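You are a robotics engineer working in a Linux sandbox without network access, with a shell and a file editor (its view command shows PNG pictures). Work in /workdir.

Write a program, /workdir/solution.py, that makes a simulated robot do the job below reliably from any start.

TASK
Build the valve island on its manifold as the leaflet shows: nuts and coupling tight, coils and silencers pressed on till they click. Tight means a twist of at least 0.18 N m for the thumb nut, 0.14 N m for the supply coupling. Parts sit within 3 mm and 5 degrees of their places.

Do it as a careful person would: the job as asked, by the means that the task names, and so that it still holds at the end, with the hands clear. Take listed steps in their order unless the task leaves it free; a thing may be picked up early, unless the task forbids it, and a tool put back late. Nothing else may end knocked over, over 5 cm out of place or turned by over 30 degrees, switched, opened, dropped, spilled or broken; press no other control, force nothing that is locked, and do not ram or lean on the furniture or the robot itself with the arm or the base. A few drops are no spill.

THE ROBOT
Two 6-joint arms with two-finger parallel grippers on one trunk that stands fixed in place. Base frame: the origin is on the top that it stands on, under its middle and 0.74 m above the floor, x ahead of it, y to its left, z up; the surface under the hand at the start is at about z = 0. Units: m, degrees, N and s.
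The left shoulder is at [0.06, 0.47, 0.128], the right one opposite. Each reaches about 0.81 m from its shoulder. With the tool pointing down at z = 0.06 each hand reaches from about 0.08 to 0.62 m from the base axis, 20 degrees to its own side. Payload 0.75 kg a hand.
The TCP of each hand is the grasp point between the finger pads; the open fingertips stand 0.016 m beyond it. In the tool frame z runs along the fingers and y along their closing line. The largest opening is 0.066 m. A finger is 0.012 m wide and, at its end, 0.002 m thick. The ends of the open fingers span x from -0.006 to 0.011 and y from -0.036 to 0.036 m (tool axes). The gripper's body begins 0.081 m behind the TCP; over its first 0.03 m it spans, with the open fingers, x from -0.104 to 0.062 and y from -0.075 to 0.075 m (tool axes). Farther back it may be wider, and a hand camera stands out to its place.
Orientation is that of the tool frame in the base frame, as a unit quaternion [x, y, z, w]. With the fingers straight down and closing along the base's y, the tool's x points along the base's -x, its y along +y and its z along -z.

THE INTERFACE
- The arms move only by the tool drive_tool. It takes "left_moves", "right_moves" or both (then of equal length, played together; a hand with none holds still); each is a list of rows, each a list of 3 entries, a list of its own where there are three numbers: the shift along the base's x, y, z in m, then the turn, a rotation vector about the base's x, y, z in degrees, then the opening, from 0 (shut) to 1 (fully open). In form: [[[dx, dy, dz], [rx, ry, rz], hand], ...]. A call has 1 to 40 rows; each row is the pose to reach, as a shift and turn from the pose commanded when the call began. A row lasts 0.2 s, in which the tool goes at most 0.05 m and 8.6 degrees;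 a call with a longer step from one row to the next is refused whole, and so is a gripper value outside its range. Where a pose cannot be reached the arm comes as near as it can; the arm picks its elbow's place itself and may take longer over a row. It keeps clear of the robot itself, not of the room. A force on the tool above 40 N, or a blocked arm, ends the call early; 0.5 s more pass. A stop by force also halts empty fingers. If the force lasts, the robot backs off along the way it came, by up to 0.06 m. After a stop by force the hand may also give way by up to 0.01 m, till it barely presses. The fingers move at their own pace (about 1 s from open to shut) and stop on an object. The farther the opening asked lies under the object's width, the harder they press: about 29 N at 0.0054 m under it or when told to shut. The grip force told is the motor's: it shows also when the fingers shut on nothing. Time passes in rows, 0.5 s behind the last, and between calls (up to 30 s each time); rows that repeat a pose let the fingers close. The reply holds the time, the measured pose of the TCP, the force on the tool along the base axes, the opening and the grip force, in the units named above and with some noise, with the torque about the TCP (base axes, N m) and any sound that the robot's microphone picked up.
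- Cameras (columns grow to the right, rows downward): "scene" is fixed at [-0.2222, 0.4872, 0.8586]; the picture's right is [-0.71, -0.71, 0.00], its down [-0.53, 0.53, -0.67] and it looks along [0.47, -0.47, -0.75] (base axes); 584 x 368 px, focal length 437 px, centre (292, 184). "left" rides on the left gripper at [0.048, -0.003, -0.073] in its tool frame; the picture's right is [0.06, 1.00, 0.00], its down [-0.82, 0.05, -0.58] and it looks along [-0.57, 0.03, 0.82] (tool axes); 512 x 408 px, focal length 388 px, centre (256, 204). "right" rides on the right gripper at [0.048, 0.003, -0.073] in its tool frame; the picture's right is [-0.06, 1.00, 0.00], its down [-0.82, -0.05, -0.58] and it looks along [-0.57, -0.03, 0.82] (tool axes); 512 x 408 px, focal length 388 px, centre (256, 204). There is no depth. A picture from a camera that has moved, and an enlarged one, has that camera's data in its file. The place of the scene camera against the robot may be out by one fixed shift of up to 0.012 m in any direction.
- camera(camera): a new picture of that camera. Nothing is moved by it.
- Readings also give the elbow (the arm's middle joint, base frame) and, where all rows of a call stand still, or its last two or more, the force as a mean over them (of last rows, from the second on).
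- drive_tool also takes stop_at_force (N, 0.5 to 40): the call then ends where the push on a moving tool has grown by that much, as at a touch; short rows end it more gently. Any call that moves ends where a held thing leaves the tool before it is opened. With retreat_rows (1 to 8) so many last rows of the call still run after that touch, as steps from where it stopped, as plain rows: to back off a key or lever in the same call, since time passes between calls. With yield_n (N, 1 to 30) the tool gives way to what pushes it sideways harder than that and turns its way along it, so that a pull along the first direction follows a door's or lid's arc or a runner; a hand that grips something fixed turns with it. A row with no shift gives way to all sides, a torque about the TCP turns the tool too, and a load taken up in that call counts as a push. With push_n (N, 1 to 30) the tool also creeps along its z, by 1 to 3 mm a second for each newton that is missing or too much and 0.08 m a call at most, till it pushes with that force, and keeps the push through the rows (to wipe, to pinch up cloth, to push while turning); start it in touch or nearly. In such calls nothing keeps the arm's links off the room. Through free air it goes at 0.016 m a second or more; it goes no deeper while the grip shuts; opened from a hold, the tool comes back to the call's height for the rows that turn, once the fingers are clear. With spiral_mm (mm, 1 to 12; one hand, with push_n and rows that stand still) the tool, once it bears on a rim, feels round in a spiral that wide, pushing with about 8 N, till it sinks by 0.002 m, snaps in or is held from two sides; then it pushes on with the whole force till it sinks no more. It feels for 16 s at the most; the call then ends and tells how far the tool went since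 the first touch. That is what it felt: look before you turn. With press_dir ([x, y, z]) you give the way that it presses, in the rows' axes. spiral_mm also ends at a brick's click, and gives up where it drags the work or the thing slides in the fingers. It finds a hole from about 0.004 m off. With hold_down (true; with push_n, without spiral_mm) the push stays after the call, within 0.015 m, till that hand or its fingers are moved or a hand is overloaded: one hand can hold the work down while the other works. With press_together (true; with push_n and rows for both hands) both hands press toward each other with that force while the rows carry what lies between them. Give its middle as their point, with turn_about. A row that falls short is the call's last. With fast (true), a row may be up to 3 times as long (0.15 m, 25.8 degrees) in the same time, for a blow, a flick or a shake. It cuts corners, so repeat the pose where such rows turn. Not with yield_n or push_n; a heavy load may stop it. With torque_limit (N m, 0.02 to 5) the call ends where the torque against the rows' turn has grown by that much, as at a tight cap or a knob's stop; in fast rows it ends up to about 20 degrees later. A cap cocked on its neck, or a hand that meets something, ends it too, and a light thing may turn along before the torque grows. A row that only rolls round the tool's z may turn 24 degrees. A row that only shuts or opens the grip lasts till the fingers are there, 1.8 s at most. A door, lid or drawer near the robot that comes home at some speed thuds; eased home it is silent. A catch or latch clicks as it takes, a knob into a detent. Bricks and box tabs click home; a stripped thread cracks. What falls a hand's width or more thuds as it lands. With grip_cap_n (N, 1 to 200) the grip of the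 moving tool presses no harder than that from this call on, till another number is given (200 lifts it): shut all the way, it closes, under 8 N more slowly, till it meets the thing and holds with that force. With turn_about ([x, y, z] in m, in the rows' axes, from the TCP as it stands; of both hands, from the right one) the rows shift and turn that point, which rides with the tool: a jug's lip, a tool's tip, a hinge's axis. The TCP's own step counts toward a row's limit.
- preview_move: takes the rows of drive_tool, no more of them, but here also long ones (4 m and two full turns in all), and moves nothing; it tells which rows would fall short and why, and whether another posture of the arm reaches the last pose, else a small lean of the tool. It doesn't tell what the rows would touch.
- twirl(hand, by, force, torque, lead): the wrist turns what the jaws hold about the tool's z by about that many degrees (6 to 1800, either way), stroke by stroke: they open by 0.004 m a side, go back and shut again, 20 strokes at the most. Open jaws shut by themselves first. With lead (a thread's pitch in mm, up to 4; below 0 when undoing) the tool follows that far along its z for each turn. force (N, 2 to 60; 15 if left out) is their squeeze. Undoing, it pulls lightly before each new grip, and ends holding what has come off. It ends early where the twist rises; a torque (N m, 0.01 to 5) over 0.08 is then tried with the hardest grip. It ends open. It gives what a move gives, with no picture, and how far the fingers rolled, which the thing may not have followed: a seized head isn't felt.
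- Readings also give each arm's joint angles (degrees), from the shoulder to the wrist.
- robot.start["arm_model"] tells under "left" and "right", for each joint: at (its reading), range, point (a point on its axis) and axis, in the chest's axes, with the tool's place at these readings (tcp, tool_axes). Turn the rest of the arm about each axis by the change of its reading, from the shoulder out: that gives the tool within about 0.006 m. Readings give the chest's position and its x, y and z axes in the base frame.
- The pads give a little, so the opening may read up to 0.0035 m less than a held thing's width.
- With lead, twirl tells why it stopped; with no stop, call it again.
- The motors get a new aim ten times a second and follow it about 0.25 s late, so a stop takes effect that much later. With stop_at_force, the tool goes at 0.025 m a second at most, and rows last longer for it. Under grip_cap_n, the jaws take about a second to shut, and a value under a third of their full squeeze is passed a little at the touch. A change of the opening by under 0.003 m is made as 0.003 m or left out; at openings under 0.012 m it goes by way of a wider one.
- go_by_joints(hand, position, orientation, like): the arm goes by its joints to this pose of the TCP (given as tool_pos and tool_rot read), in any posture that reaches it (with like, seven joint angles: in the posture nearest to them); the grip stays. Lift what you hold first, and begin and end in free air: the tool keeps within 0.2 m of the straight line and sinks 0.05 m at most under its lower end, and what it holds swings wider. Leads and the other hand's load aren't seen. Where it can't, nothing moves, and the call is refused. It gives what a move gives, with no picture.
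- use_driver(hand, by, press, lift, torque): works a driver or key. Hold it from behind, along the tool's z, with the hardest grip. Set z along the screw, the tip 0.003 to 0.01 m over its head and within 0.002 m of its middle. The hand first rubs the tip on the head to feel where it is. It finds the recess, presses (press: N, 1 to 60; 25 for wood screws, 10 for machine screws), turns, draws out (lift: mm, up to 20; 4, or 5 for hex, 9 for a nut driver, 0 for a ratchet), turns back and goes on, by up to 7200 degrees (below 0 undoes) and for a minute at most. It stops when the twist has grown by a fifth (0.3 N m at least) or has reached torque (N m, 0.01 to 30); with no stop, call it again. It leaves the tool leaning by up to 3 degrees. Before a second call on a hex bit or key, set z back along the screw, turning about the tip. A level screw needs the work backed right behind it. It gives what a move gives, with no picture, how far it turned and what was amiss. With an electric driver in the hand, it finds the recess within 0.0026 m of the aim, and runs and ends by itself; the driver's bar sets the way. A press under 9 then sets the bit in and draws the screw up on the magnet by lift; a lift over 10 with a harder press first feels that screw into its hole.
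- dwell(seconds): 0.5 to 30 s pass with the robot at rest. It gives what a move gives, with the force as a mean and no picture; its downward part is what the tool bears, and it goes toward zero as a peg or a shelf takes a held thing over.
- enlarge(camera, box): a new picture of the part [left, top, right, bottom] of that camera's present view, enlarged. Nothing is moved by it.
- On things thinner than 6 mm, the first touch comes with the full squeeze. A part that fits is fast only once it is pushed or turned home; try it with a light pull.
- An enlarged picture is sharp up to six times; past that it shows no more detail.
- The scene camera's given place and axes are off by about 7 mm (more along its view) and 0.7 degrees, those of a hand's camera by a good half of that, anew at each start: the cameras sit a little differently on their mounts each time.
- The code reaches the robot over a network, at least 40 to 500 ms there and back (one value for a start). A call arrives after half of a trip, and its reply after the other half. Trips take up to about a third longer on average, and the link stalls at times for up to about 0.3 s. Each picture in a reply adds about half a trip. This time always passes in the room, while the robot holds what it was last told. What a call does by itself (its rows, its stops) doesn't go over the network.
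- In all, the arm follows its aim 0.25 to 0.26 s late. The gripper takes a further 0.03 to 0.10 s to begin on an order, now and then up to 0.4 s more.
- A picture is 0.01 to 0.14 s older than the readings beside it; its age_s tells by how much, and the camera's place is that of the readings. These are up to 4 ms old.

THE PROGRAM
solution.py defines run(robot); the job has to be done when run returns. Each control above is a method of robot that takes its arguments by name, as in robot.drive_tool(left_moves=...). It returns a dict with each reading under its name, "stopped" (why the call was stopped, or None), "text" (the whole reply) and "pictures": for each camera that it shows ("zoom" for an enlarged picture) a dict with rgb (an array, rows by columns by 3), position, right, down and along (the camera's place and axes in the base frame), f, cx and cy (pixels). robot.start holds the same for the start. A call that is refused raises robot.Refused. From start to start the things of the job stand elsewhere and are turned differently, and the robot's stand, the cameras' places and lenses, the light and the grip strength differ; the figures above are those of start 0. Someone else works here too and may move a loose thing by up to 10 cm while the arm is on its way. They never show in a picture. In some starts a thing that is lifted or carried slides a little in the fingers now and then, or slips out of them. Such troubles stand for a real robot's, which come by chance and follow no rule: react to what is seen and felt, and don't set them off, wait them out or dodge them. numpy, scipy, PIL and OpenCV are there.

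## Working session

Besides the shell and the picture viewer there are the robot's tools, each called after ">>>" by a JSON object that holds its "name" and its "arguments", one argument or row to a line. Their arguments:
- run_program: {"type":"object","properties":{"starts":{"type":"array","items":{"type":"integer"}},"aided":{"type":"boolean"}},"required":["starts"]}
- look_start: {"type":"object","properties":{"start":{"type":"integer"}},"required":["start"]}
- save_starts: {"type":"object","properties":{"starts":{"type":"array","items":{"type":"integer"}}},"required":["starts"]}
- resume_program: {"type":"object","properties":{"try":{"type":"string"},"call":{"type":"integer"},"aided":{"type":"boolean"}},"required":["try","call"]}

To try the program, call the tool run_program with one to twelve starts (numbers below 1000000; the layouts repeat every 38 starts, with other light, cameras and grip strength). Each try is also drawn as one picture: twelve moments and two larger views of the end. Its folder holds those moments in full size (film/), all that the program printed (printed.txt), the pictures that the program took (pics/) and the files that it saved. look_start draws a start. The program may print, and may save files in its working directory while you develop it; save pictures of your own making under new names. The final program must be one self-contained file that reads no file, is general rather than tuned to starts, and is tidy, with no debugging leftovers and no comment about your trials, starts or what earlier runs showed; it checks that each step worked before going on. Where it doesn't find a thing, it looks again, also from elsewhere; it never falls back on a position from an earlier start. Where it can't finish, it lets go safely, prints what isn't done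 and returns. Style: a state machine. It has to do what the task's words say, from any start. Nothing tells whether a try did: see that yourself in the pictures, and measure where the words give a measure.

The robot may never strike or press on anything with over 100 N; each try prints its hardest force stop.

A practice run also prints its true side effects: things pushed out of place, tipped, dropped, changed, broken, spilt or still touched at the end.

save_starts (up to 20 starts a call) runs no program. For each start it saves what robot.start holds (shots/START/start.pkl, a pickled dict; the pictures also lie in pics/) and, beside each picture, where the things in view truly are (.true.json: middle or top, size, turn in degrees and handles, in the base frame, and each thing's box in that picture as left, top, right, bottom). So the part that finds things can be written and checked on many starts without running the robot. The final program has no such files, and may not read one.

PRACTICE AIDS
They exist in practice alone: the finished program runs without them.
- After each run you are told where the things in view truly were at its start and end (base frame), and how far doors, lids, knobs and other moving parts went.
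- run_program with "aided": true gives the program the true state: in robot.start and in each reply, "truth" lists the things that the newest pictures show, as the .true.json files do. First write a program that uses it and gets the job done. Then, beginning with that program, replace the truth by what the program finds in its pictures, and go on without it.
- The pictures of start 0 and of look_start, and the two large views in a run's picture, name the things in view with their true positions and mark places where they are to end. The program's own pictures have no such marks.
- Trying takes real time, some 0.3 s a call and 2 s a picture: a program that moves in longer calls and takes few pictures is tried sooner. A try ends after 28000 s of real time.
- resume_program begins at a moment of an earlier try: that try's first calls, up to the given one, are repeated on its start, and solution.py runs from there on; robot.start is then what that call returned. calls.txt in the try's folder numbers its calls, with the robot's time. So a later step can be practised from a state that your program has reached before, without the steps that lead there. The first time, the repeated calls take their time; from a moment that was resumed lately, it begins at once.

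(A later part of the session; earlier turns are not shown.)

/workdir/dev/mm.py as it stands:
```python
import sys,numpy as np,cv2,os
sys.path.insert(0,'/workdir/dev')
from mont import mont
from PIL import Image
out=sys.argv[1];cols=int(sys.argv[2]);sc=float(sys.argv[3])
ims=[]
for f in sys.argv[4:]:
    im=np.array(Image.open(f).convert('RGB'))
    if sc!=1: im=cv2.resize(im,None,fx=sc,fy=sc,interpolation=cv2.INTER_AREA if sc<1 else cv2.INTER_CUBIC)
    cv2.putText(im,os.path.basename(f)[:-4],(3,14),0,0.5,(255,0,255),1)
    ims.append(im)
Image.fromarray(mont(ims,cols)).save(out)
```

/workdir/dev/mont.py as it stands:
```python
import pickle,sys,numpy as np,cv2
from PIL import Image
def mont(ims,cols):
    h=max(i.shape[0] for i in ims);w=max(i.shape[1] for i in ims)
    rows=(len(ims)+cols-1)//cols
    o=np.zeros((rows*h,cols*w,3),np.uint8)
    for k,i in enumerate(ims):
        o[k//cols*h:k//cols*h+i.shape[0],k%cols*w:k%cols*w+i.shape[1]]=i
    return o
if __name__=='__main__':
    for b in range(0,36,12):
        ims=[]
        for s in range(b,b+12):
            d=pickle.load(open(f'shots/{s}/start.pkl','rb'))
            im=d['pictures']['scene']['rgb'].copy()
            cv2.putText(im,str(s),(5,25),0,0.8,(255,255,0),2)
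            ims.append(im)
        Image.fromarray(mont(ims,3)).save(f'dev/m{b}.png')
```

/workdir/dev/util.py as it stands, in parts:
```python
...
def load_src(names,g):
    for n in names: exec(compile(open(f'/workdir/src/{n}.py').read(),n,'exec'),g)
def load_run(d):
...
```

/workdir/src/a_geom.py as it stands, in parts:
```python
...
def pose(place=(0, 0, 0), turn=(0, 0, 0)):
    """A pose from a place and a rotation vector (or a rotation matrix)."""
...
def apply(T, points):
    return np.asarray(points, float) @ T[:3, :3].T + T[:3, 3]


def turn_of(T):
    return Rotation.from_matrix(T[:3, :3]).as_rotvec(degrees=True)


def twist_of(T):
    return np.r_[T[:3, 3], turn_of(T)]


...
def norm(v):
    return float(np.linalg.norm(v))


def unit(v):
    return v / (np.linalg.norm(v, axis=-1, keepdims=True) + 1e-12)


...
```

>>> {"name": "run_program", "arguments": {
  "starts": [0],
  "aided": true
}}

```text
start 0: the program ran to its end; ended at 147 s after 164 calls; force stops 0; side effects: none; picture: runs/008_start0/film.png
truly, at the start (base frame, m): silver air valve middle [0.202, 0.279, 0.03], turned 173.0 degrees; red air valve middle [0.282, 0.197, 0.03], turned 130.0 degrees; silver air valve middle [0.132, -0.086, 0.03], turned -121.0 degrees; blanking block middle [0.432, 0.22, 0.015], turned -137.0 degrees; clamp bar middle [0.301, 0.395, 0.005], turned -156.0 degrees; thumb nut middle [0.458, 0.155, 0.008], turned -27.0 degrees; thumb nut middle [0.423, 0.052, 0.008], turned -139.0 degrees; solenoid coil middle [0.404, -0.064, 0.014], turned -114.0 degrees; solenoid coil middle [0.443, -0.256, 0.014], turned -73.0 degrees; solenoid coil middle [0.387, -0.316, 0.014], turned -163.0 degrees; exhaust silencer middle [0.431, -0.395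, 0.009], turned -20.0 degrees; exhaust silencer middle [0.235, -0.524, 0.009], turned -95.0 degrees; supply coupling middle [0.185, -0.179, 0.012], turned -45.0 degrees; leaflet middle [0.593, -0.107, 0.133], turned -86.0 degrees
truly, at the end (base frame, m): silver air valve middle [0.202, 0.279, 0.03], turned 173.0 degrees; red air valve middle [0.282, 0.197, 0.03], turned 130.0 degrees; silver air valve middle [0.132, -0.086, 0.03], turned -121.0 degrees; blanking block middle [0.432, 0.22, 0.015], turned -137.0 degrees; clamp bar middle [0.301, 0.395, 0.005], turned -156.0 degrees; thumb nut middle [0.423, 0.052, 0.008], turned -139.0 degrees; solenoid coil middle [0.404, -0.064, 0.014], turned -114.0 degrees; solenoid coil middle [0.443, -0.256, 0.014], turned -73.0 degrees; solenoid coil middle [0.387, -0.316, 0.014], turned -163.0 degrees; exhaust silencer middle [0.431, -0.395, 0.009], turned -20.0 degrees; exhaust silencer middle [0.235, -0.524, 0.009], turned -95.0 degrees; supply coupling middle [0.185, -0.179, 0.012], turned -45.0 degrees; leaflet middle [0.593, -0.107, 0.133], turned -86.0 degrees
```

```bash
cd /workdir; d=$(ls -d runs/* | tail -1); python3 dev/mm.py dev/a.png 4 1 $(ls $d/pics/*.png | tail -n +4 | head -12);python3 dev/mm.py dev/b.png 4 1 $(ls $d/pics/*.png | tail -n +16 | head -10); python3 - <<E
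import pickle,numpy as np
np.set_printoptions(precision=1,suppress=True,linewidth=200)
L=pickle.load(open('$d/log.pkl','rb'))
S=[e for e in L if e['name']=='drive_tool'][-121:]
p0=np.array(S[0]['r']['left_tool_pos']);c=np.zeros(3)
for i,e in enumerate(S[1:]):
    c+=np.array(e['kw']['left_moves'][-1][0])*1000
    if i%20 in (1,4,6,7,9,11,14,16,17,19):print(c,(np.array(e['r']['left_tool_pos'])-p0)*1000,e['r']['left_force'],e['r']['left_joint angles'],e['r']['clock'])
for e in L[-4:]: print(e['r']['left_tool_pos'],e['r']['left_force'])
E
```

```text
[1. 0. 0.] [-0.3 -0.3 -0.7] [-5.2, 9.0, -2.4] [63.4, 42.2, 0.0, 47.6, 1.1, 90.9, 63.6] 44.9
[2.5 0.  0. ] [ 0.4 -1.5  0.1] [-4.7, 10.0, -3.2] [63.4, 42.6, 0.0, 46.8, 1.1, 91.3, 63.5] 47.3
[1.5 0.  0. ] [ 0.5 -1.7  0.2] [-3.8, 8.7, -2.5] [63.4, 42.6, 0.0, 46.8, 1.1, 91.3, 63.5] 48.9
[1. 0. 0.] [ 0.5 -1.7  0.2] [-1.3, 3.2, -0.8] [63.4, 42.6, 0.0, 46.8, 1.1, 91.3, 63.5] 49.7
[0. 0. 0.] [ 0.4 -1.7  0. ] [-0.6, 2.3, 0.3] [63.4, 42.6, 0.0, 46.8, 1.1, 91.3, 63.5] 51.3
[-1.  0.  0.] [ 0.1 -1.8 -0.2] [1.3, -3.7, 1.9] [63.5, 42.6, 0.0, 46.8, 1.1, 91.3, 63.5] 52.9
[-2.5  0.   0. ] [-2.5 -1.3 -4.8] [2.1, -5.8, 3.4] [63.6, 42.6, 0.0, 47.6, 1.1, 90.9, 63.7] 55.3
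[-1.5  0.   0. ] [-2.6 -1.4 -5. ] [-1.4, 3.7, -1.2] [63.7, 42.7, 0.0, 47.7, 1.1, 90.9, 63.7] 56.9
[-1.  0.  0.] [-2.6 -1.4 -5. ] [-1.4, 3.8, -0.6] [63.7, 42.7, 0.0, 47.6, 1.1, 90.9, 63.7] 57.7
[0. 0. 0.] [-2.3 -1.7 -4.4] [-5.3, 8.1, -2.5] [63.6, 42.7, 0.0, 47.5, 1.1, 90.9, 63.7] 59.3
[4. 0. 0.] [ 0.7 -1.2 -1.6] [-4.5, 9.7, -2.1] [63.3, 42.7, 0.0, 46.9, 1.1, 91.3, 63.4] 60.9
[10.  0.  0.] [ 7.  -1.8 -0.9] [-5.4, 10.9, -1.9] [62.8, 43.7, 0.0, 45.0, 1.1, 92.1, 62.8] 63.3
[6. 0. 0.] [ 7.1 -1.8 -1. ] [2.0, -3.1, 1.8] [62.8, 43.7, 0.0, 45.0, 1.2, 92.1, 62.8] 64.9
[4. 0. 0.] [ 4.8 -1.6 -3.5] [3.4, -4.6, 2.2] [63.0, 43.7, 0.0, 45.5, 1.2, 91.9, 63.1] 65.7
[0. 0. 0.] [ 0.6 -1.4 -7.9] [3.9, -6.8, 1.5] [63.4, 43.6, 0.0, 46.5, 1.2, 91.6, 63.4] 67.3
[-4.  0.  0.] [ -3.7  -0.3 -15.1] [5.6, -9.2, 1.6] [63.7, 43.5, 0.0, 48.0, 1.2, 90.8, 63.7] 69.0
[-10.   0.   0.] [-10.2  -0.8 -19.6] [5.9, -10.7, 0.9] [64.4, 43.3, 0.0, 49.3, 1.2, 90.2, 64.3] 71.4
[-6.  0.  0.] [-10.2  -1.  -19.2] [-0.9, 0.2, -2.6] [64.4, 43.3, 0.0, 49.2, 1.2, 90.2, 64.3] 73.0
[-4.  0.  0.] [ -8.4  -2.1 -15.7] [-2.5, 3.7, -2.9] [64.2, 43.3, 0.0, 48.5, 1.2, 90.4, 64.2] 73.8
[0. 0. 0.] [ -3.9  -0.9 -12.6] [-2.5, 4.0, -2.7] [63.8, 43.3, 0.0, 48.0, 1.2, 90.7, 63.7] 75.4
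[0. 1. 0.] [ -2.9  -1.1 -11.5] [-0.4, 0.9, -1.2] [63.7, 43.3, 0.0, 47.8, 1.2, 90.8, 63.7] 77.0
[0.  2.5 0. ] [ -2.6  -0.9 -11.2] [1.8, -4.5, 0.5] [63.6, 43.2, 0.0, 47.8, 1.2, 90.8, 63.6] 79.4
[0.  1.5 0. ] [ -2.3  -0.5 -11.3] [2.8, -7.5, 1.4] [63.6, 43.2, 0.0, 47.9, 1.2, 90.8, 63.6] 81.0
[0. 1. 0.] [ -2.2  -0.3 -11.3] [2.5, -6.6, 1.3] [63.6, 43.2, 0.0, 47.9, 1.2, 90.8, 63.6] 81.8
[0. 0. 0.] [ -2.   -0.4 -11. ] [-2.0, 0.9, -0.6] [63.6, 43.2, 0.0, 47.8, 1.2, 90.8, 63.6] 83.4
[ 0. -1.  0.] [-1.6 -1.2 -9. ] [-3.6, 8.3, -3.0] [63.6, 43.2, 0.0, 47.5, 1.2, 90.9, 63.6] 85.0
[ 0.  -2.5  0. ] [-0.9 -3.2 -3.9] [-4.2, 8.7, -2.4] [63.6, 43.3, 0.0, 46.4, 1.2, 91.4, 63.6] 87.4
[ 0.  -1.5  0. ] [-0.9 -3.4 -3.4] [-4.3, 9.0, -2.6] [63.6, 43.3, 0.0, 46.2, 1.2, 91.5, 63.6] 89.0
[ 0. -1.  0.] [-0.9 -3.4 -3.4] [0.4, -1.3, 1.1] [63.6, 43.3, 0.0, 46.2, 1.2, 91.5, 63.6] 89.8
[0. 0. 0.] [-1.  -3.2 -3.9] [2.6, -3.4, 2.9] [63.6, 43.3, 0.0, 46.3, 1.2, 91.5, 63.6] 91.5
[0. 4. 0.] [ -1.9   1.2 -13.6] [5.4, -9.1, 1.6] [63.5, 43.2, 0.0, 48.3, 1.2, 90.6, 63.4] 93.1
[ 0. 10.  0.] [ -2.6   7.5 -18.7] [5.2, -11.3, 0.7] [63.2, 42.1, 0.0, 51.4, 1.2, 89.4, 63.2] 95.5
[0. 6. 0.] [ -1.3   5.1 -13.6] [-2.6, 4.4, -3.2] [63.2, 42.1, 0.0, 50.4, 1.2, 89.6, 63.2] 97.1
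[0. 4. 0.] [-0.3  3.5 -8.8] [-2.7, 7.2, -2.8] [63.2, 42.1, 0.0, 49.4, 1.2, 90.1, 63.2] 97.9
[0. 0. 0.] [ 0.2 -0.5 -0.6] [-4.4, 10.2, -2.3] [63.4, 42.3, 0.0, 47.6, 1.2, 90.9, 63.4] 99.6
[ 0. -4.  0.] [ 0.1 -3.4 -0.9] [-4.8, 10.9, -2.9] [63.5, 43.1, 0.0, 46.0, 1.2, 91.6, 63.6] 101.2
[  0. -10.   0.] [-0.2 -9.5 -0.7] [-4.7, 11.2, -3.1] [63.8, 45.0, 0.0, 42.6, 1.2, 93.2, 63.9] 103.6
[ 0. -6.  0.] [-1.2 -7.9 -5.9] [3.0, -5.3, 1.9] [63.8, 45.0, 0.0, 43.6, 1.2, 92.8, 63.9] 105.2
[ 0. -4.  0.] [-1.9 -6.3 -9.7] [3.6, -8.0, 2.3] [63.8, 44.9, 0.0, 44.5, 1.2, 92.4, 63.9] 106.0
[0. 0. 0.] [ -2.9  -2.5 -18.7] [4.6, -11.1, 0.5] [63.7, 44.8, 0.0, 46.4, 1.2, 91.6, 63.7] 107.6
[0. 0. 1.] [ -2.3  -2.1 -18.7] [5.5, -9.4, 0.5] [63.7, 44.8, 0.0, 46.5, 1.2, 91.5, 63.7] 109.3
[0.  0.  2.5] [ -2.2  -2.  -17.9] [1.4, -3.6, -0.4] [63.6, 44.6, 0.0, 46.5, 1.2, 91.6, 63.7] 111.7
[0.  0.  1.5] [ -2.4  -1.2 -18. ] [6.1, -11.9, 1.7] [63.6, 44.5, 0.0, 46.8, 1.2, 91.5, 63.7] 113.3
[0. 0. 1.] [ -2.4  -1.2 -17.9] [6.4, -11.4, 1.4] [63.6, 44.5, 0.0, 46.8, 1.2, 91.5, 63.7] 114.2
[0. 0. 0.] [ -2.2  -1.3 -18.1] [5.8, -10.9, 1.8] [63.6, 44.4, 0.0, 47.0, 1.2, 91.3, 63.7] 115.8
[ 0.  0. -1.] [ -2.2  -1.3 -17.8] [3.4, -6.0, -0.5] [63.6, 44.4, 0.0, 47.0, 1.2, 91.3, 63.7] 117.4
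[ 0.   0.  -2.5] [ -1.9  -1.8 -17.3] [4.0, -8.2, 0.7] [63.6, 44.3, 0.0, 47.0, 1.2, 91.1, 63.7] 119.8
[ 0.   0.  -1.5] [ -1.9  -1.7 -17.2] [3.7, -7.4, 1.3] [63.6, 44.3, 0.0, 47.1, 1.2, 91.1, 63.7] 121.4
[ 0.  0. -1.] [ -2.   -1.7 -17.1] [4.6, -8.1, 1.1] [63.6, 44.2, 0.0, 47.1, 1.2, 91.1, 63.7] 122.2
[0. 0. 0.] [ -1.9  -1.6 -16.9] [1.8, -2.6, -0.9] [63.6, 44.2, 0.0, 47.1, 1.2, 91.1, 63.7] 123.8
[0. 0. 4.] [ -2.2  -0.8 -15. ] [-0.6, 2.9, -2.6] [63.6, 44.2, 0.0, 46.8, 1.2, 91.6, 63.6] 125.4
[ 0.  0. 10.] [-2.1 -0.9 -9.4] [0.1, -0.8, -2.3] [63.6, 44.1, 0.0, 45.8, 1.2, 92.6, 63.6] 127.8
[0. 0. 6.] [-2.  -1.  -9.6] [4.9, -11.0, 2.4] [63.6, 44.1, 0.0, 46.0, 1.2, 92.4, 63.6] 129.4
[0. 0. 4.] [-1.7 -1.4 -9.9] [4.0, -6.7, 0.9] [63.6, 44.1, 0.0, 46.1, 1.2, 92.2, 63.6] 130.2
[0. 0. 0.] [ -1.6  -1.7 -12.2] [4.8, -9.0, 0.9] [63.6, 44.0, 0.0, 46.6, 1.2, 91.5, 63.6] 131.8
[ 0.  0. -4.] [ -1.2  -2.3 -15. ] [3.7, -9.1, 1.5] [63.6, 43.9, 0.0, 47.2, 1.2, 90.7, 63.6] 133.4
[  0.   0. -10.] [ -1.6  -1.3 -22.1] [3.4, -8.4, 1.8] [63.6, 43.8, 0.0, 48.8, 1.2, 89.4, 63.6] 136.0
[ 0.  0. -6.] [ -1.9  -0.8 -21.9] [0.2, 0.6, -1.6] [63.6, 43.8, 0.0, 48.8, 1.2, 89.6, 63.6] 137.6
[ 0.  0. -4.] [ -2.   -0.2 -20.2] [-2.3, 3.3, -2.5] [63.6, 43.8, 0.0, 48.5, 1.2, 90.1, 63.6] 138.4
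[0. 0. 0.] [ -1.9  -0.7 -15.7] [-3.0, 3.6, -3.3] [63.5, 43.8, 0.0, 47.7, 1.2, 90.8, 63.6] 140.1
[0.2982, -0.018, 0.0965] [-0.8, 1.3, -2.1]
[0.2983, -0.0181, 0.097] [-0.1, 2.1, -1.2]
[0.2983, -0.0179, 0.0975] [-0.2, 0.2, -1.5]
[0.2984, -0.018, 0.0979] [-0.3, -0.6, -0.8]
```

```bash
cd /workdir/dev; cat > kin0.py <<'E'
class Kin:
    def __init__(s,m,chest):
        k=[0,1,3,4,5,6]
        s.at=np.array(m['at'])[k]; s.p=(np.array(m['point'])[k]+chest)*1000; s.a=unit(np.array(m['axis'])[k])
        s.T0=pose((np.array(m['tcp'])+chest)*1000,Rotation.from_matrix(np.array(m['tool_axes']).T).as_matrix())
    def fk(s,q,jac=False):
        T=np.eye(4);A=[];P=[]
        for a,p,d in zip(s.a,s.p,q-s.at):
            A.append(T[:3,:3]@a);P.append(apply(T,p))
            R=cv2.Rodrigues(a*d*RAD)[0]; T=T@pose(p-R@p,R)
        T=T@s.T0
        if not jac: return T
        A=np.array(A);P=np.array(P)
        return T,np.vstack([np.cross(A,T[:3,3]-P).T*RAD,A.T])
    def ik(s,T,q):
        q=np.array(q,float)
        for i in range(30):
            F,J=s.fk(q,True); e=np.r_[T[:3,3]-F[:3,3],turn_of(T@inv(F))]
            q+=np.clip(np.linalg.solve(J.T@J+1e-6*np.eye(6),J.T@e),-20,20)
            if norm(e)<1e-5: break
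        return q
def tool(r,h): return pose(np.array(r[h+'_tool_pos'])*1000,Rotation.from_quat(r[h+'_tool_rot']).as_matrix())
def joints(r,h): return np.array(r[h+'_joint angles'])[[0,1,3,4,5,6]]
E
cat > t2.py <<'E'
from util import *
load_src(['a_geom'],globals()); exec(open('kin0.py').read())
L=load_run('/workdir/runs/008_start0')
s=L[0]['r'];h='left'
K=Kin(s['arm_model'][h],np.array([0,0,0.128]))
C=tool(s,h)
print(twist_of(inv(K.fk(joints(s,h)))@C))
for i,e in enumerate(L):
    if e['name'] in('drive_tool','dwell'):
        if h+'_moves' in e['kw']:
            d,w,_=e['kw'][h+'_moves'][-1]
            C=pose(C[:3,3]+np.array(d)*1000,Rotation.from_rotvec(w,degrees=True).as_matrix()@C[:3,:3])
        r=e['r'];q0=joints(r,h);T=tool(r,h)
        F,J=K.fk(q0,True)
        # fuse
        W=np.r_[[1/0.1]*3,[1/0.06]*3]
        er=np.r_[T[:3,3]-F[:3,3],turn_of(T@inv(F))]
        q=q0+np.linalg.lstsq(np.vstack([J*W[:,None],np.eye(6)/0.04]),np.r_[er*W,np.zeros(6)],rcond=None)[0]
        qc=K.ik(C,q)
        tau=J[:3].T@np.array(r[h+'_force'])/RAD/1000+J[3:].T@np.array(r[h+'_torque'])
        if i<42 or 60<=i<82 or i>118: print(i,q,qc-q,tau)
E
python3 t2.py
```

```text
[-0.25  0.21 -0.17  0.09  0.07 -0.06]
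1 [51.07 13.37 68.59 -0.09 98.72 51.  ] [-0.07  0.02  0.01  0.2  -0.02 -0.03] [0.28 0.36 0.7  0.17 0.28 0.02]
2 [59.02 13.31 76.41  0.01 89.83 58.99] [ 0.19  0.72  0.53  0.19 -0.8   0.17] [-0.46 -0.88 -1.01 -0.25 -0.2  -0.  ]
3 [59.15 13.33 76.59 -0.02 89.61 59.17] [ 0.06  0.7   0.34  0.22 -0.59 -0.01] [-0.23 -0.82 -0.77 -0.07 -0.02  0.03]
6 [59.18 13.32 76.7  -0.12 89.56 59.22] [ 0.02  0.71  0.23  0.32 -0.54 -0.06] [-0.15 -0.65 -0.73 -0.03 -0.13  0.02]
9 [59.21 13.37 76.7  -0.21 89.59 59.3 ] [-0.01  0.66  0.23  0.41 -0.57 -0.14] [-0.09 -0.29 -0.13 -0.    0.08  0.02]
12 [59.24 13.38 76.94 -0.09 89.07 59.3 ] [-0.04  0.65 -0.01  0.29 -0.05 -0.15] [-0.31 -0.6  -0.72 -0.17 -0.11  0.01]
15 [59.29 13.39 76.96 -0.21 89.05 59.39] [-0.08  0.64 -0.03  0.41 -0.03 -0.23] [-0.23  0.19  0.67 -0.08  0.34  0.  ]
18 [59.29 13.42 76.98 -0.01 89.07 59.39] [-0.09  0.61 -0.05  0.21 -0.05 -0.23] [ 0.24 -0.27  0.09  0.06  0.12 -0.01]
21 [59.3  13.45 76.97 -0.09 89.18 59.39] [-0.1   0.58 -0.04  0.29 -0.16 -0.24] [ 0.05  0.    0.71  0.02  0.43 -0.01]
22 [59.31 13.51 76.9  -0.11 89.28 59.39] [-0.11  0.52  0.03  0.31 -0.26 -0.24] [-0.27 -0.21  0.27 -0.06  0.23  0.02]
23 [59.31 13.58 76.98 -0.09 89.   59.39] [-0.17  1.01 -0.12  0.47 -0.08 -0.42] [-0.63 -0.6  -0.35 -0.24  0.19  0.01]
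26 [59.2  14.5  76.95  0.32 89.35 14.04] [ 0.22  0.62 -0.29 -0.55 -0.19  0.12] [-0.04  0.19  1.52  0.03  0.97 -0.  ]
29 [ 59.13  14.52  76.78   0.51  89.39 -31.1 ] [ 0.32 -0.17  0.28 -1.   -1.06  0.31] [-0.05  0.86  2.2  -0.05  1.13  0.04]
32 [ 59.41  15.11  74.9   -0.78  91.57 104.29] [-0.31  0.44 -0.15  0.82 -0.47 -0.26] [-0.49  0.35  1.55 -0.25  0.89 -0.02]
35 [ 59.55  15.1   76.04  -0.62  89.61 149.5 ] [-0.45 -0.97  1.22  1.14 -1.67 -0.43] [-0.36 -0.5  -0.73 -0.25 -0.3   0.  ]
38 [ 59.56  15.09  76.08  -0.6   89.61 149.51] [-0.46 -0.96  1.17  1.13 -1.66 -0.43] [-0.43  0.12 -0.17 -0.25 -0.23 -0.02]
39 [63.38 42.06 47.8   1.1  90.82 63.7 ] [-0.01  1.4  -2.39  0.52  1.33 -0.29] [ 0.23  1.15  2.67  0.06  2.05 -0.  ]
40 [63.4  42.19 47.7   1.12 90.89 63.63] [-0.09  1.34 -2.43  0.5   1.33 -0.28] [0.2  0.84 2.52 0.04 2.07 0.01]
41 [63.41 42.21 47.64  1.12 90.91 63.64] [-0.14  1.39 -2.51  0.5   1.37 -0.32] [0.37 1.31 2.61 0.08 1.9  0.01]
60 [63.59 42.72 47.3   1.12 91.09 63.59] [-0.41  1.04 -2.45  0.5   1.32 -0.36] [0.15 1.22 2.51 0.05 1.88 0.03]
61 [63.35 42.72 46.89  1.12 91.29 63.41] [-0.36  1.34 -2.6   0.49  1.38 -0.37] [-0.16  1.15  2.56 -0.1   1.95  0.02]
62 [63.13 43.09 46.15  1.1  91.56 63.21] [-0.32  1.29 -2.44  0.51  1.38 -0.34] [0.13 1.4  2.88 0.01 2.18 0.02]
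63 [62.97 43.42 45.5   1.1  91.89 62.99] [-0.35  1.29 -2.39  0.5   1.33 -0.3 ] [0.6  1.95 3.31 0.19 2.36 0.02]
64 [62.81 43.69 44.99  1.09 92.1  62.8 ] [-0.37  1.34 -2.48  0.51  1.4  -0.28] [-0.09  1.11  2.77 -0.06  2.28  0.04]
65 [62.78 43.69 44.97  1.15 92.09 62.79] [-0.16  1.01 -1.86  0.45  1.13 -0.1 ] [-0.16  1.39  2.77 -0.09  2.1   0.02]
66 [62.78 43.7  44.99  1.16 92.09 62.82] [ 0.03  0.68 -1.28  0.45  0.85  0.04] [-0.19 -0.97 -1.16 -0.11 -0.65 -0.02]
67 [62.97 43.68 45.5   1.18 91.92 63.09] [ 0.02  0.38 -1.22  0.43  0.76 -0.05] [-0.52 -1.18 -1.62 -0.2  -0.98 -0.02]
68 [63.09 43.63 45.74  1.2  91.88 63.19] [ 0.09  0.13 -0.89  0.41  0.53  0.03] [-0.01 -0.88 -1.5  -0.01 -1.01 -0.02]
69 [63.36 43.61 46.48  1.17 91.58 63.41] [ 0.   -0.16 -1.07  0.45  0.57 -0.01] [-0.26 -0.86 -1.86 -0.09 -1.41 -0.01]
70 [63.57 43.61 46.92  1.19 91.32 63.62] [-0.02 -0.45 -0.98  0.43  0.58 -0.03] [-0.39 -0.6  -1.94 -0.16 -1.61  0.  ]
71 [63.7  43.53 48.02  1.2  90.81 63.72] [ 0.04 -0.66 -1.54  0.42  0.85  0.04] [-0.5  -1.   -2.49 -0.18 -1.93 -0.06]
72 [63.93 43.5  48.53  1.17 90.54 63.89] [-0.01 -0.91 -1.53  0.45  0.88  0.05] [-0.2  -0.92 -2.93 -0.05 -2.4  -0.03]
73 [64.17 43.44 49.1   1.16 90.24 64.1 ] [-0.05 -1.13 -1.59  0.46  0.94  0.02] [ 0.71 -0.54 -2.62  0.23 -2.3  -0.03]
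74 [64.36 43.31 49.29  1.16 90.19 64.3 ] [-0.06 -1.28 -1.29  0.47  0.76  0.01] [-0.41 -0.78 -2.72 -0.17 -2.29 -0.02]
75 [64.37 43.29 49.28  1.17 90.2  64.3 ] [-0.25 -0.98 -1.77  0.46  0.99 -0.17] [-0.55  0.24 -0.96 -0.21 -1.12  0.02]
76 [64.37 43.31 49.21  1.17 90.22 64.3 ] [-0.44 -0.73 -2.22  0.46  1.19 -0.36] [ 0.35  1.31  0.76  0.15 -0.03  0.04]
77 [64.23 43.31 48.53  1.19 90.41 64.19] [-0.5  -0.44 -2.05  0.43  1.24 -0.43] [ 0.38  1.49  1.56  0.09  0.65 -0.02]
78 [63.98 43.3  48.01  1.21 90.71 63.91] [-0.42 -0.14 -2.06  0.41  1.2  -0.33] [0.24 1.51 1.9  0.07 1.02 0.04]
79 [63.75 43.27 48.01  1.2  90.73 63.7 ] [-0.39  0.18 -2.6   0.42  1.43 -0.3 ] [0.26 1.45 1.61 0.07 0.77 0.02]
80 [63.7  43.29 47.79  1.17 90.81 63.68] [-0.35  0.01 -2.11  0.44  1.22 -0.31] [-0.06  0.57  0.67 -0.06  0.32 -0.  ]
81 [63.67 43.28 47.78  1.19 90.79 63.71] [-0.35 -0.12 -1.83  0.43  1.11 -0.36] [-0.02  0.56  0.44 -0.02  0.07 -0.  ]
119 [63.72 44.79 46.4   1.22 91.61 63.73] [-0.35 -1.34 -1.    0.39  0.55 -0.33] [ 0.37 -0.56 -2.48  0.18 -2.25  0.01]
120 [63.67 44.79 46.45  1.21 91.55 63.71] [-0.3  -1.33 -1.14  0.41  0.7  -0.31] [ 0.44 -0.4  -2.04  0.18 -1.92  0.01]
121 [63.67 44.74 46.5   1.17 91.53 63.71] [-0.3  -1.28 -1.3   0.44  0.82 -0.3 ] [-0.46 -0.58 -2.31 -0.17 -2.08  0.  ]
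122 [63.66 44.65 46.6   1.19 91.53 63.67] [-0.29 -1.19 -1.5   0.42  0.92 -0.26] [-0.02  0.37 -0.7  -0.02 -1.03 -0.01]
123 [63.64 44.66 46.52  1.21 91.56 63.71] [-0.28 -1.19 -1.53  0.41  0.99 -0.29] [-0.1   0.56 -0.54 -0.04 -0.96 -0.  ]
124 [63.64 44.64 46.51  1.2  91.57 63.7 ] [-0.27 -1.17 -1.62  0.41  1.08 -0.29] [ 0.11  0.   -0.76  0.08 -0.86  0.06]
125 [63.63 44.58 46.6   1.2  91.5  63.7 ] [-0.27 -1.11 -1.6   0.41  1.05 -0.29] [-0.47 -1.04 -2.73 -0.13 -2.26  0.06]
126 [63.63 44.5  46.81  1.19 91.52 63.66] [-0.26 -1.03 -1.71  0.42  0.93 -0.25] [-0.15 -1.24 -3.11  0.01 -2.51 -0.  ]
127 [63.63 44.49 46.81  1.19 91.53 63.66] [-0.26 -1.03 -1.6   0.42  0.82 -0.26] [-0.37 -1.03 -2.93 -0.14 -2.42 -0.04]
128 [63.62 44.47 46.81  1.19 91.54 63.66] [-0.26 -1.01 -1.5   0.43  0.71 -0.26] [-0.44 -0.44 -2.46 -0.11 -2.26  0.01]
129 [63.61 44.41 46.99  1.18 91.3  63.7 ] [-0.25 -0.95 -1.59  0.43  0.85 -0.29] [-0.26 -1.24 -2.92 -0.07 -2.29  0.02]
130 [63.61 44.4  46.99  1.18 91.3  63.7 ] [-0.25 -0.95 -1.48  0.43  0.75 -0.3 ] [-0.   -0.27 -1.58 -0.02 -1.47 -0.02]
131 [63.61 44.38 46.99  1.18 91.31 63.7 ] [-0.25 -0.93 -1.38  0.43  0.65 -0.3 ] [-0.25  0.15 -1.16 -0.07 -1.26  0.02]
132 [63.6  44.36 46.98  1.19 91.3  63.69] [-0.24 -0.92 -1.27  0.42  0.56 -0.3 ] [ 0.05 -0.49 -1.68  0.05 -1.41 -0.02]
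133 [63.61 44.33 46.99  1.19 91.28 63.69] [-0.24 -0.89 -1.18  0.42  0.48 -0.3 ] [ 0.15 -0.4  -1.69  0.07 -1.49  0.02]
134 [63.61 44.31 47.01  1.18 91.12 63.69] [-0.24 -0.87 -1.11  0.44  0.55 -0.31] [ 0.01 -0.5  -1.9  -0.01 -1.63 -0.01]
135 [63.61 44.28 47.08  1.18 91.1  63.69] [-0.24 -0.83 -1.27  0.44  0.67 -0.3 ] [ 0.29 -0.78 -1.97  0.12 -1.55  0.  ]
136 [63.61 44.27 47.07  1.18 91.1  63.69] [-0.24 -0.82 -1.36  0.44  0.76 -0.3 ] [-0.07 -0.85 -1.96  0.05 -1.51  0.02]
137 [63.61 44.24 47.1   1.18 91.09 63.7 ] [-0.25 -0.79 -1.49  0.44  0.86 -0.3 ] [-0.33 -0.81 -2.15 -0.11 -1.75  0.01]
138 [63.6  44.22 47.1   1.19 91.08 63.69] [-0.24 -0.77 -1.59  0.42  0.97 -0.29] [ 0.49  0.35 -0.44  0.2  -0.69 -0.  ]
139 [63.6  44.21 47.11  1.19 91.09 63.69] [-0.23 -0.76 -1.7   0.43  1.06 -0.29] [-0.21  0.39 -0.38 -0.09 -0.63 -0.05]
140 [63.59 44.19 47.1   1.18 91.21 63.62] [-0.23 -0.72 -2.11  0.44  1.34 -0.21] [-0.16  0.95  0.28 -0.09 -0.34  0.01]
141 [63.59 44.18 46.82  1.2  91.63 63.62] [-0.22 -0.69 -2.24  0.42  1.32 -0.19] [-0.39  1.35  1.19 -0.13  0.4  -0.01]
142 [63.59 44.18 46.59  1.21 92.   63.62] [-0.23 -0.67 -2.44  0.4   1.35 -0.19] [-0.16  1.35  1.31 -0.07  0.51  0.01]
143 [63.58 44.17 46.32  1.18 92.24 63.62] [-0.21 -0.62 -2.61  0.44  1.52 -0.17] [-0.27  1.42  1.25 -0.1   0.41 -0.  ]
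144 [63.58 44.14 45.82  1.2  92.62 63.62] [-0.22 -0.55 -2.56  0.42  1.55 -0.17] [ 0.14  1.07  0.36  0.07 -0.33 -0.  ]
145 [63.58 44.1  45.82  1.2  92.62 63.69] [-0.21 -0.55 -2.11  0.41  1.14 -0.25] [ 0.23  0.59  0.17  0.08 -0.19  0.01]
146 [63.58 44.07 45.99  1.18 92.41 63.62] [-0.22 -0.55 -1.84  0.44  0.94 -0.19] [ 0.22 -1.48 -2.97  0.11 -2.25  0.  ]
147 [63.57 44.05 46.07  1.19 92.21 63.62] [-0.2  -0.56 -1.49  0.43  0.74 -0.19] [-0.34 -0.51 -1.64 -0.11 -1.36 -0.02]
148 [63.55 44.01 46.19  1.21 91.98 63.61] [-0.18 -0.54 -1.19  0.4   0.57 -0.2 ] [-0.15 -0.09 -1.65 -0.05 -1.61  0.  ]
149 [63.56 43.99 46.63  1.22 91.54 63.61] [-0.2  -0.53 -1.22  0.4   0.61 -0.21] [-0.2  -0.62 -2.17 -0.05 -1.87  0.  ]
150 [63.55 43.97 46.87  1.2  91.18 63.61] [-0.18 -0.53 -1.06  0.42  0.58 -0.22] [-0.29 -0.9  -2.11 -0.09 -1.62 -0.03]
151 [63.57 43.93 47.24  1.19 90.72 63.61] [-0.2  -0.5  -1.04  0.43  0.66 -0.23] [ 0.33 -0.94 -2.27  0.15 -1.77  0.03]
152 [63.56 43.9  48.21  1.19 90.09 63.64] [-0.2  -0.46 -1.62  0.42  0.9  -0.27] [ 0.1  -1.25 -2.63  0.07 -1.94 -0.01]
153 [63.55 43.85 48.81  1.21 89.63 63.63] [-0.18 -0.41 -1.85  0.41  0.98 -0.27] [ 0.07 -0.94 -2.09  0.05 -1.55  0.03]
154 [63.55 43.82 48.82  1.21 89.4  63.63] [-0.18 -0.37 -1.48  0.41  0.83 -0.28] [ 0.34 -1.15 -2.28  0.14 -1.62  0.  ]
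155 [63.55 43.82 48.81  1.21 89.39 63.63] [-0.19 -0.39 -1.84  0.41  1.22 -0.27] [-0.24  0.63 -0.14 -0.1  -0.59  0.01]
156 [63.55 43.81 48.8   1.21 89.6  63.63] [-0.19 -0.38 -2.21  0.41  1.39 -0.26] [-0.26  0.72  0.4  -0.08 -0.08  0.02]
157 [63.55 43.8  48.49  1.18 90.09 63.6 ] [-0.18 -0.37 -2.29  0.44  1.29 -0.22] [ 0.34  1.35  1.42  0.09  0.62 -0.  ]
158 [63.55 43.8  48.31  1.16 90.32 63.6 ] [-0.18 -0.36 -2.5   0.45  1.44 -0.21] [ 0.03  1.76  1.52 -0.03  0.49 -0.01]
159 [63.55 43.77 47.69  1.19 90.79 63.6 ] [-0.18 -0.32 -2.28  0.42  1.36 -0.2 ] [0.58 1.76 1.73 0.18 0.7  0.02]
161 [63.54 43.79 47.59  1.2  90.78 63.6 ] [-0.18 -0.34 -2.18  0.41  1.37 -0.2 ] [0.06 1.06 0.8  0.04 0.16 0.02]
162 [63.54 43.78 47.51  1.2  90.82 63.6 ] [-0.17 -0.33 -2.11  0.41  1.33 -0.2 ] [-0.46  0.6   0.63 -0.16  0.26  0.01]
163 [63.53 43.71 47.55  1.21 90.83 63.6 ] [-0.16 -0.25 -2.14  0.4   1.32 -0.19] [-0.    0.76  0.44  0.03 -0.02  0.05]
164 [63.53 43.7  47.49  1.18 90.87 63.6 ] [-0.17 -0.24 -2.09  0.43  1.28 -0.2 ] [ 0.27  0.37  0.1   0.09 -0.14  0.02]
```

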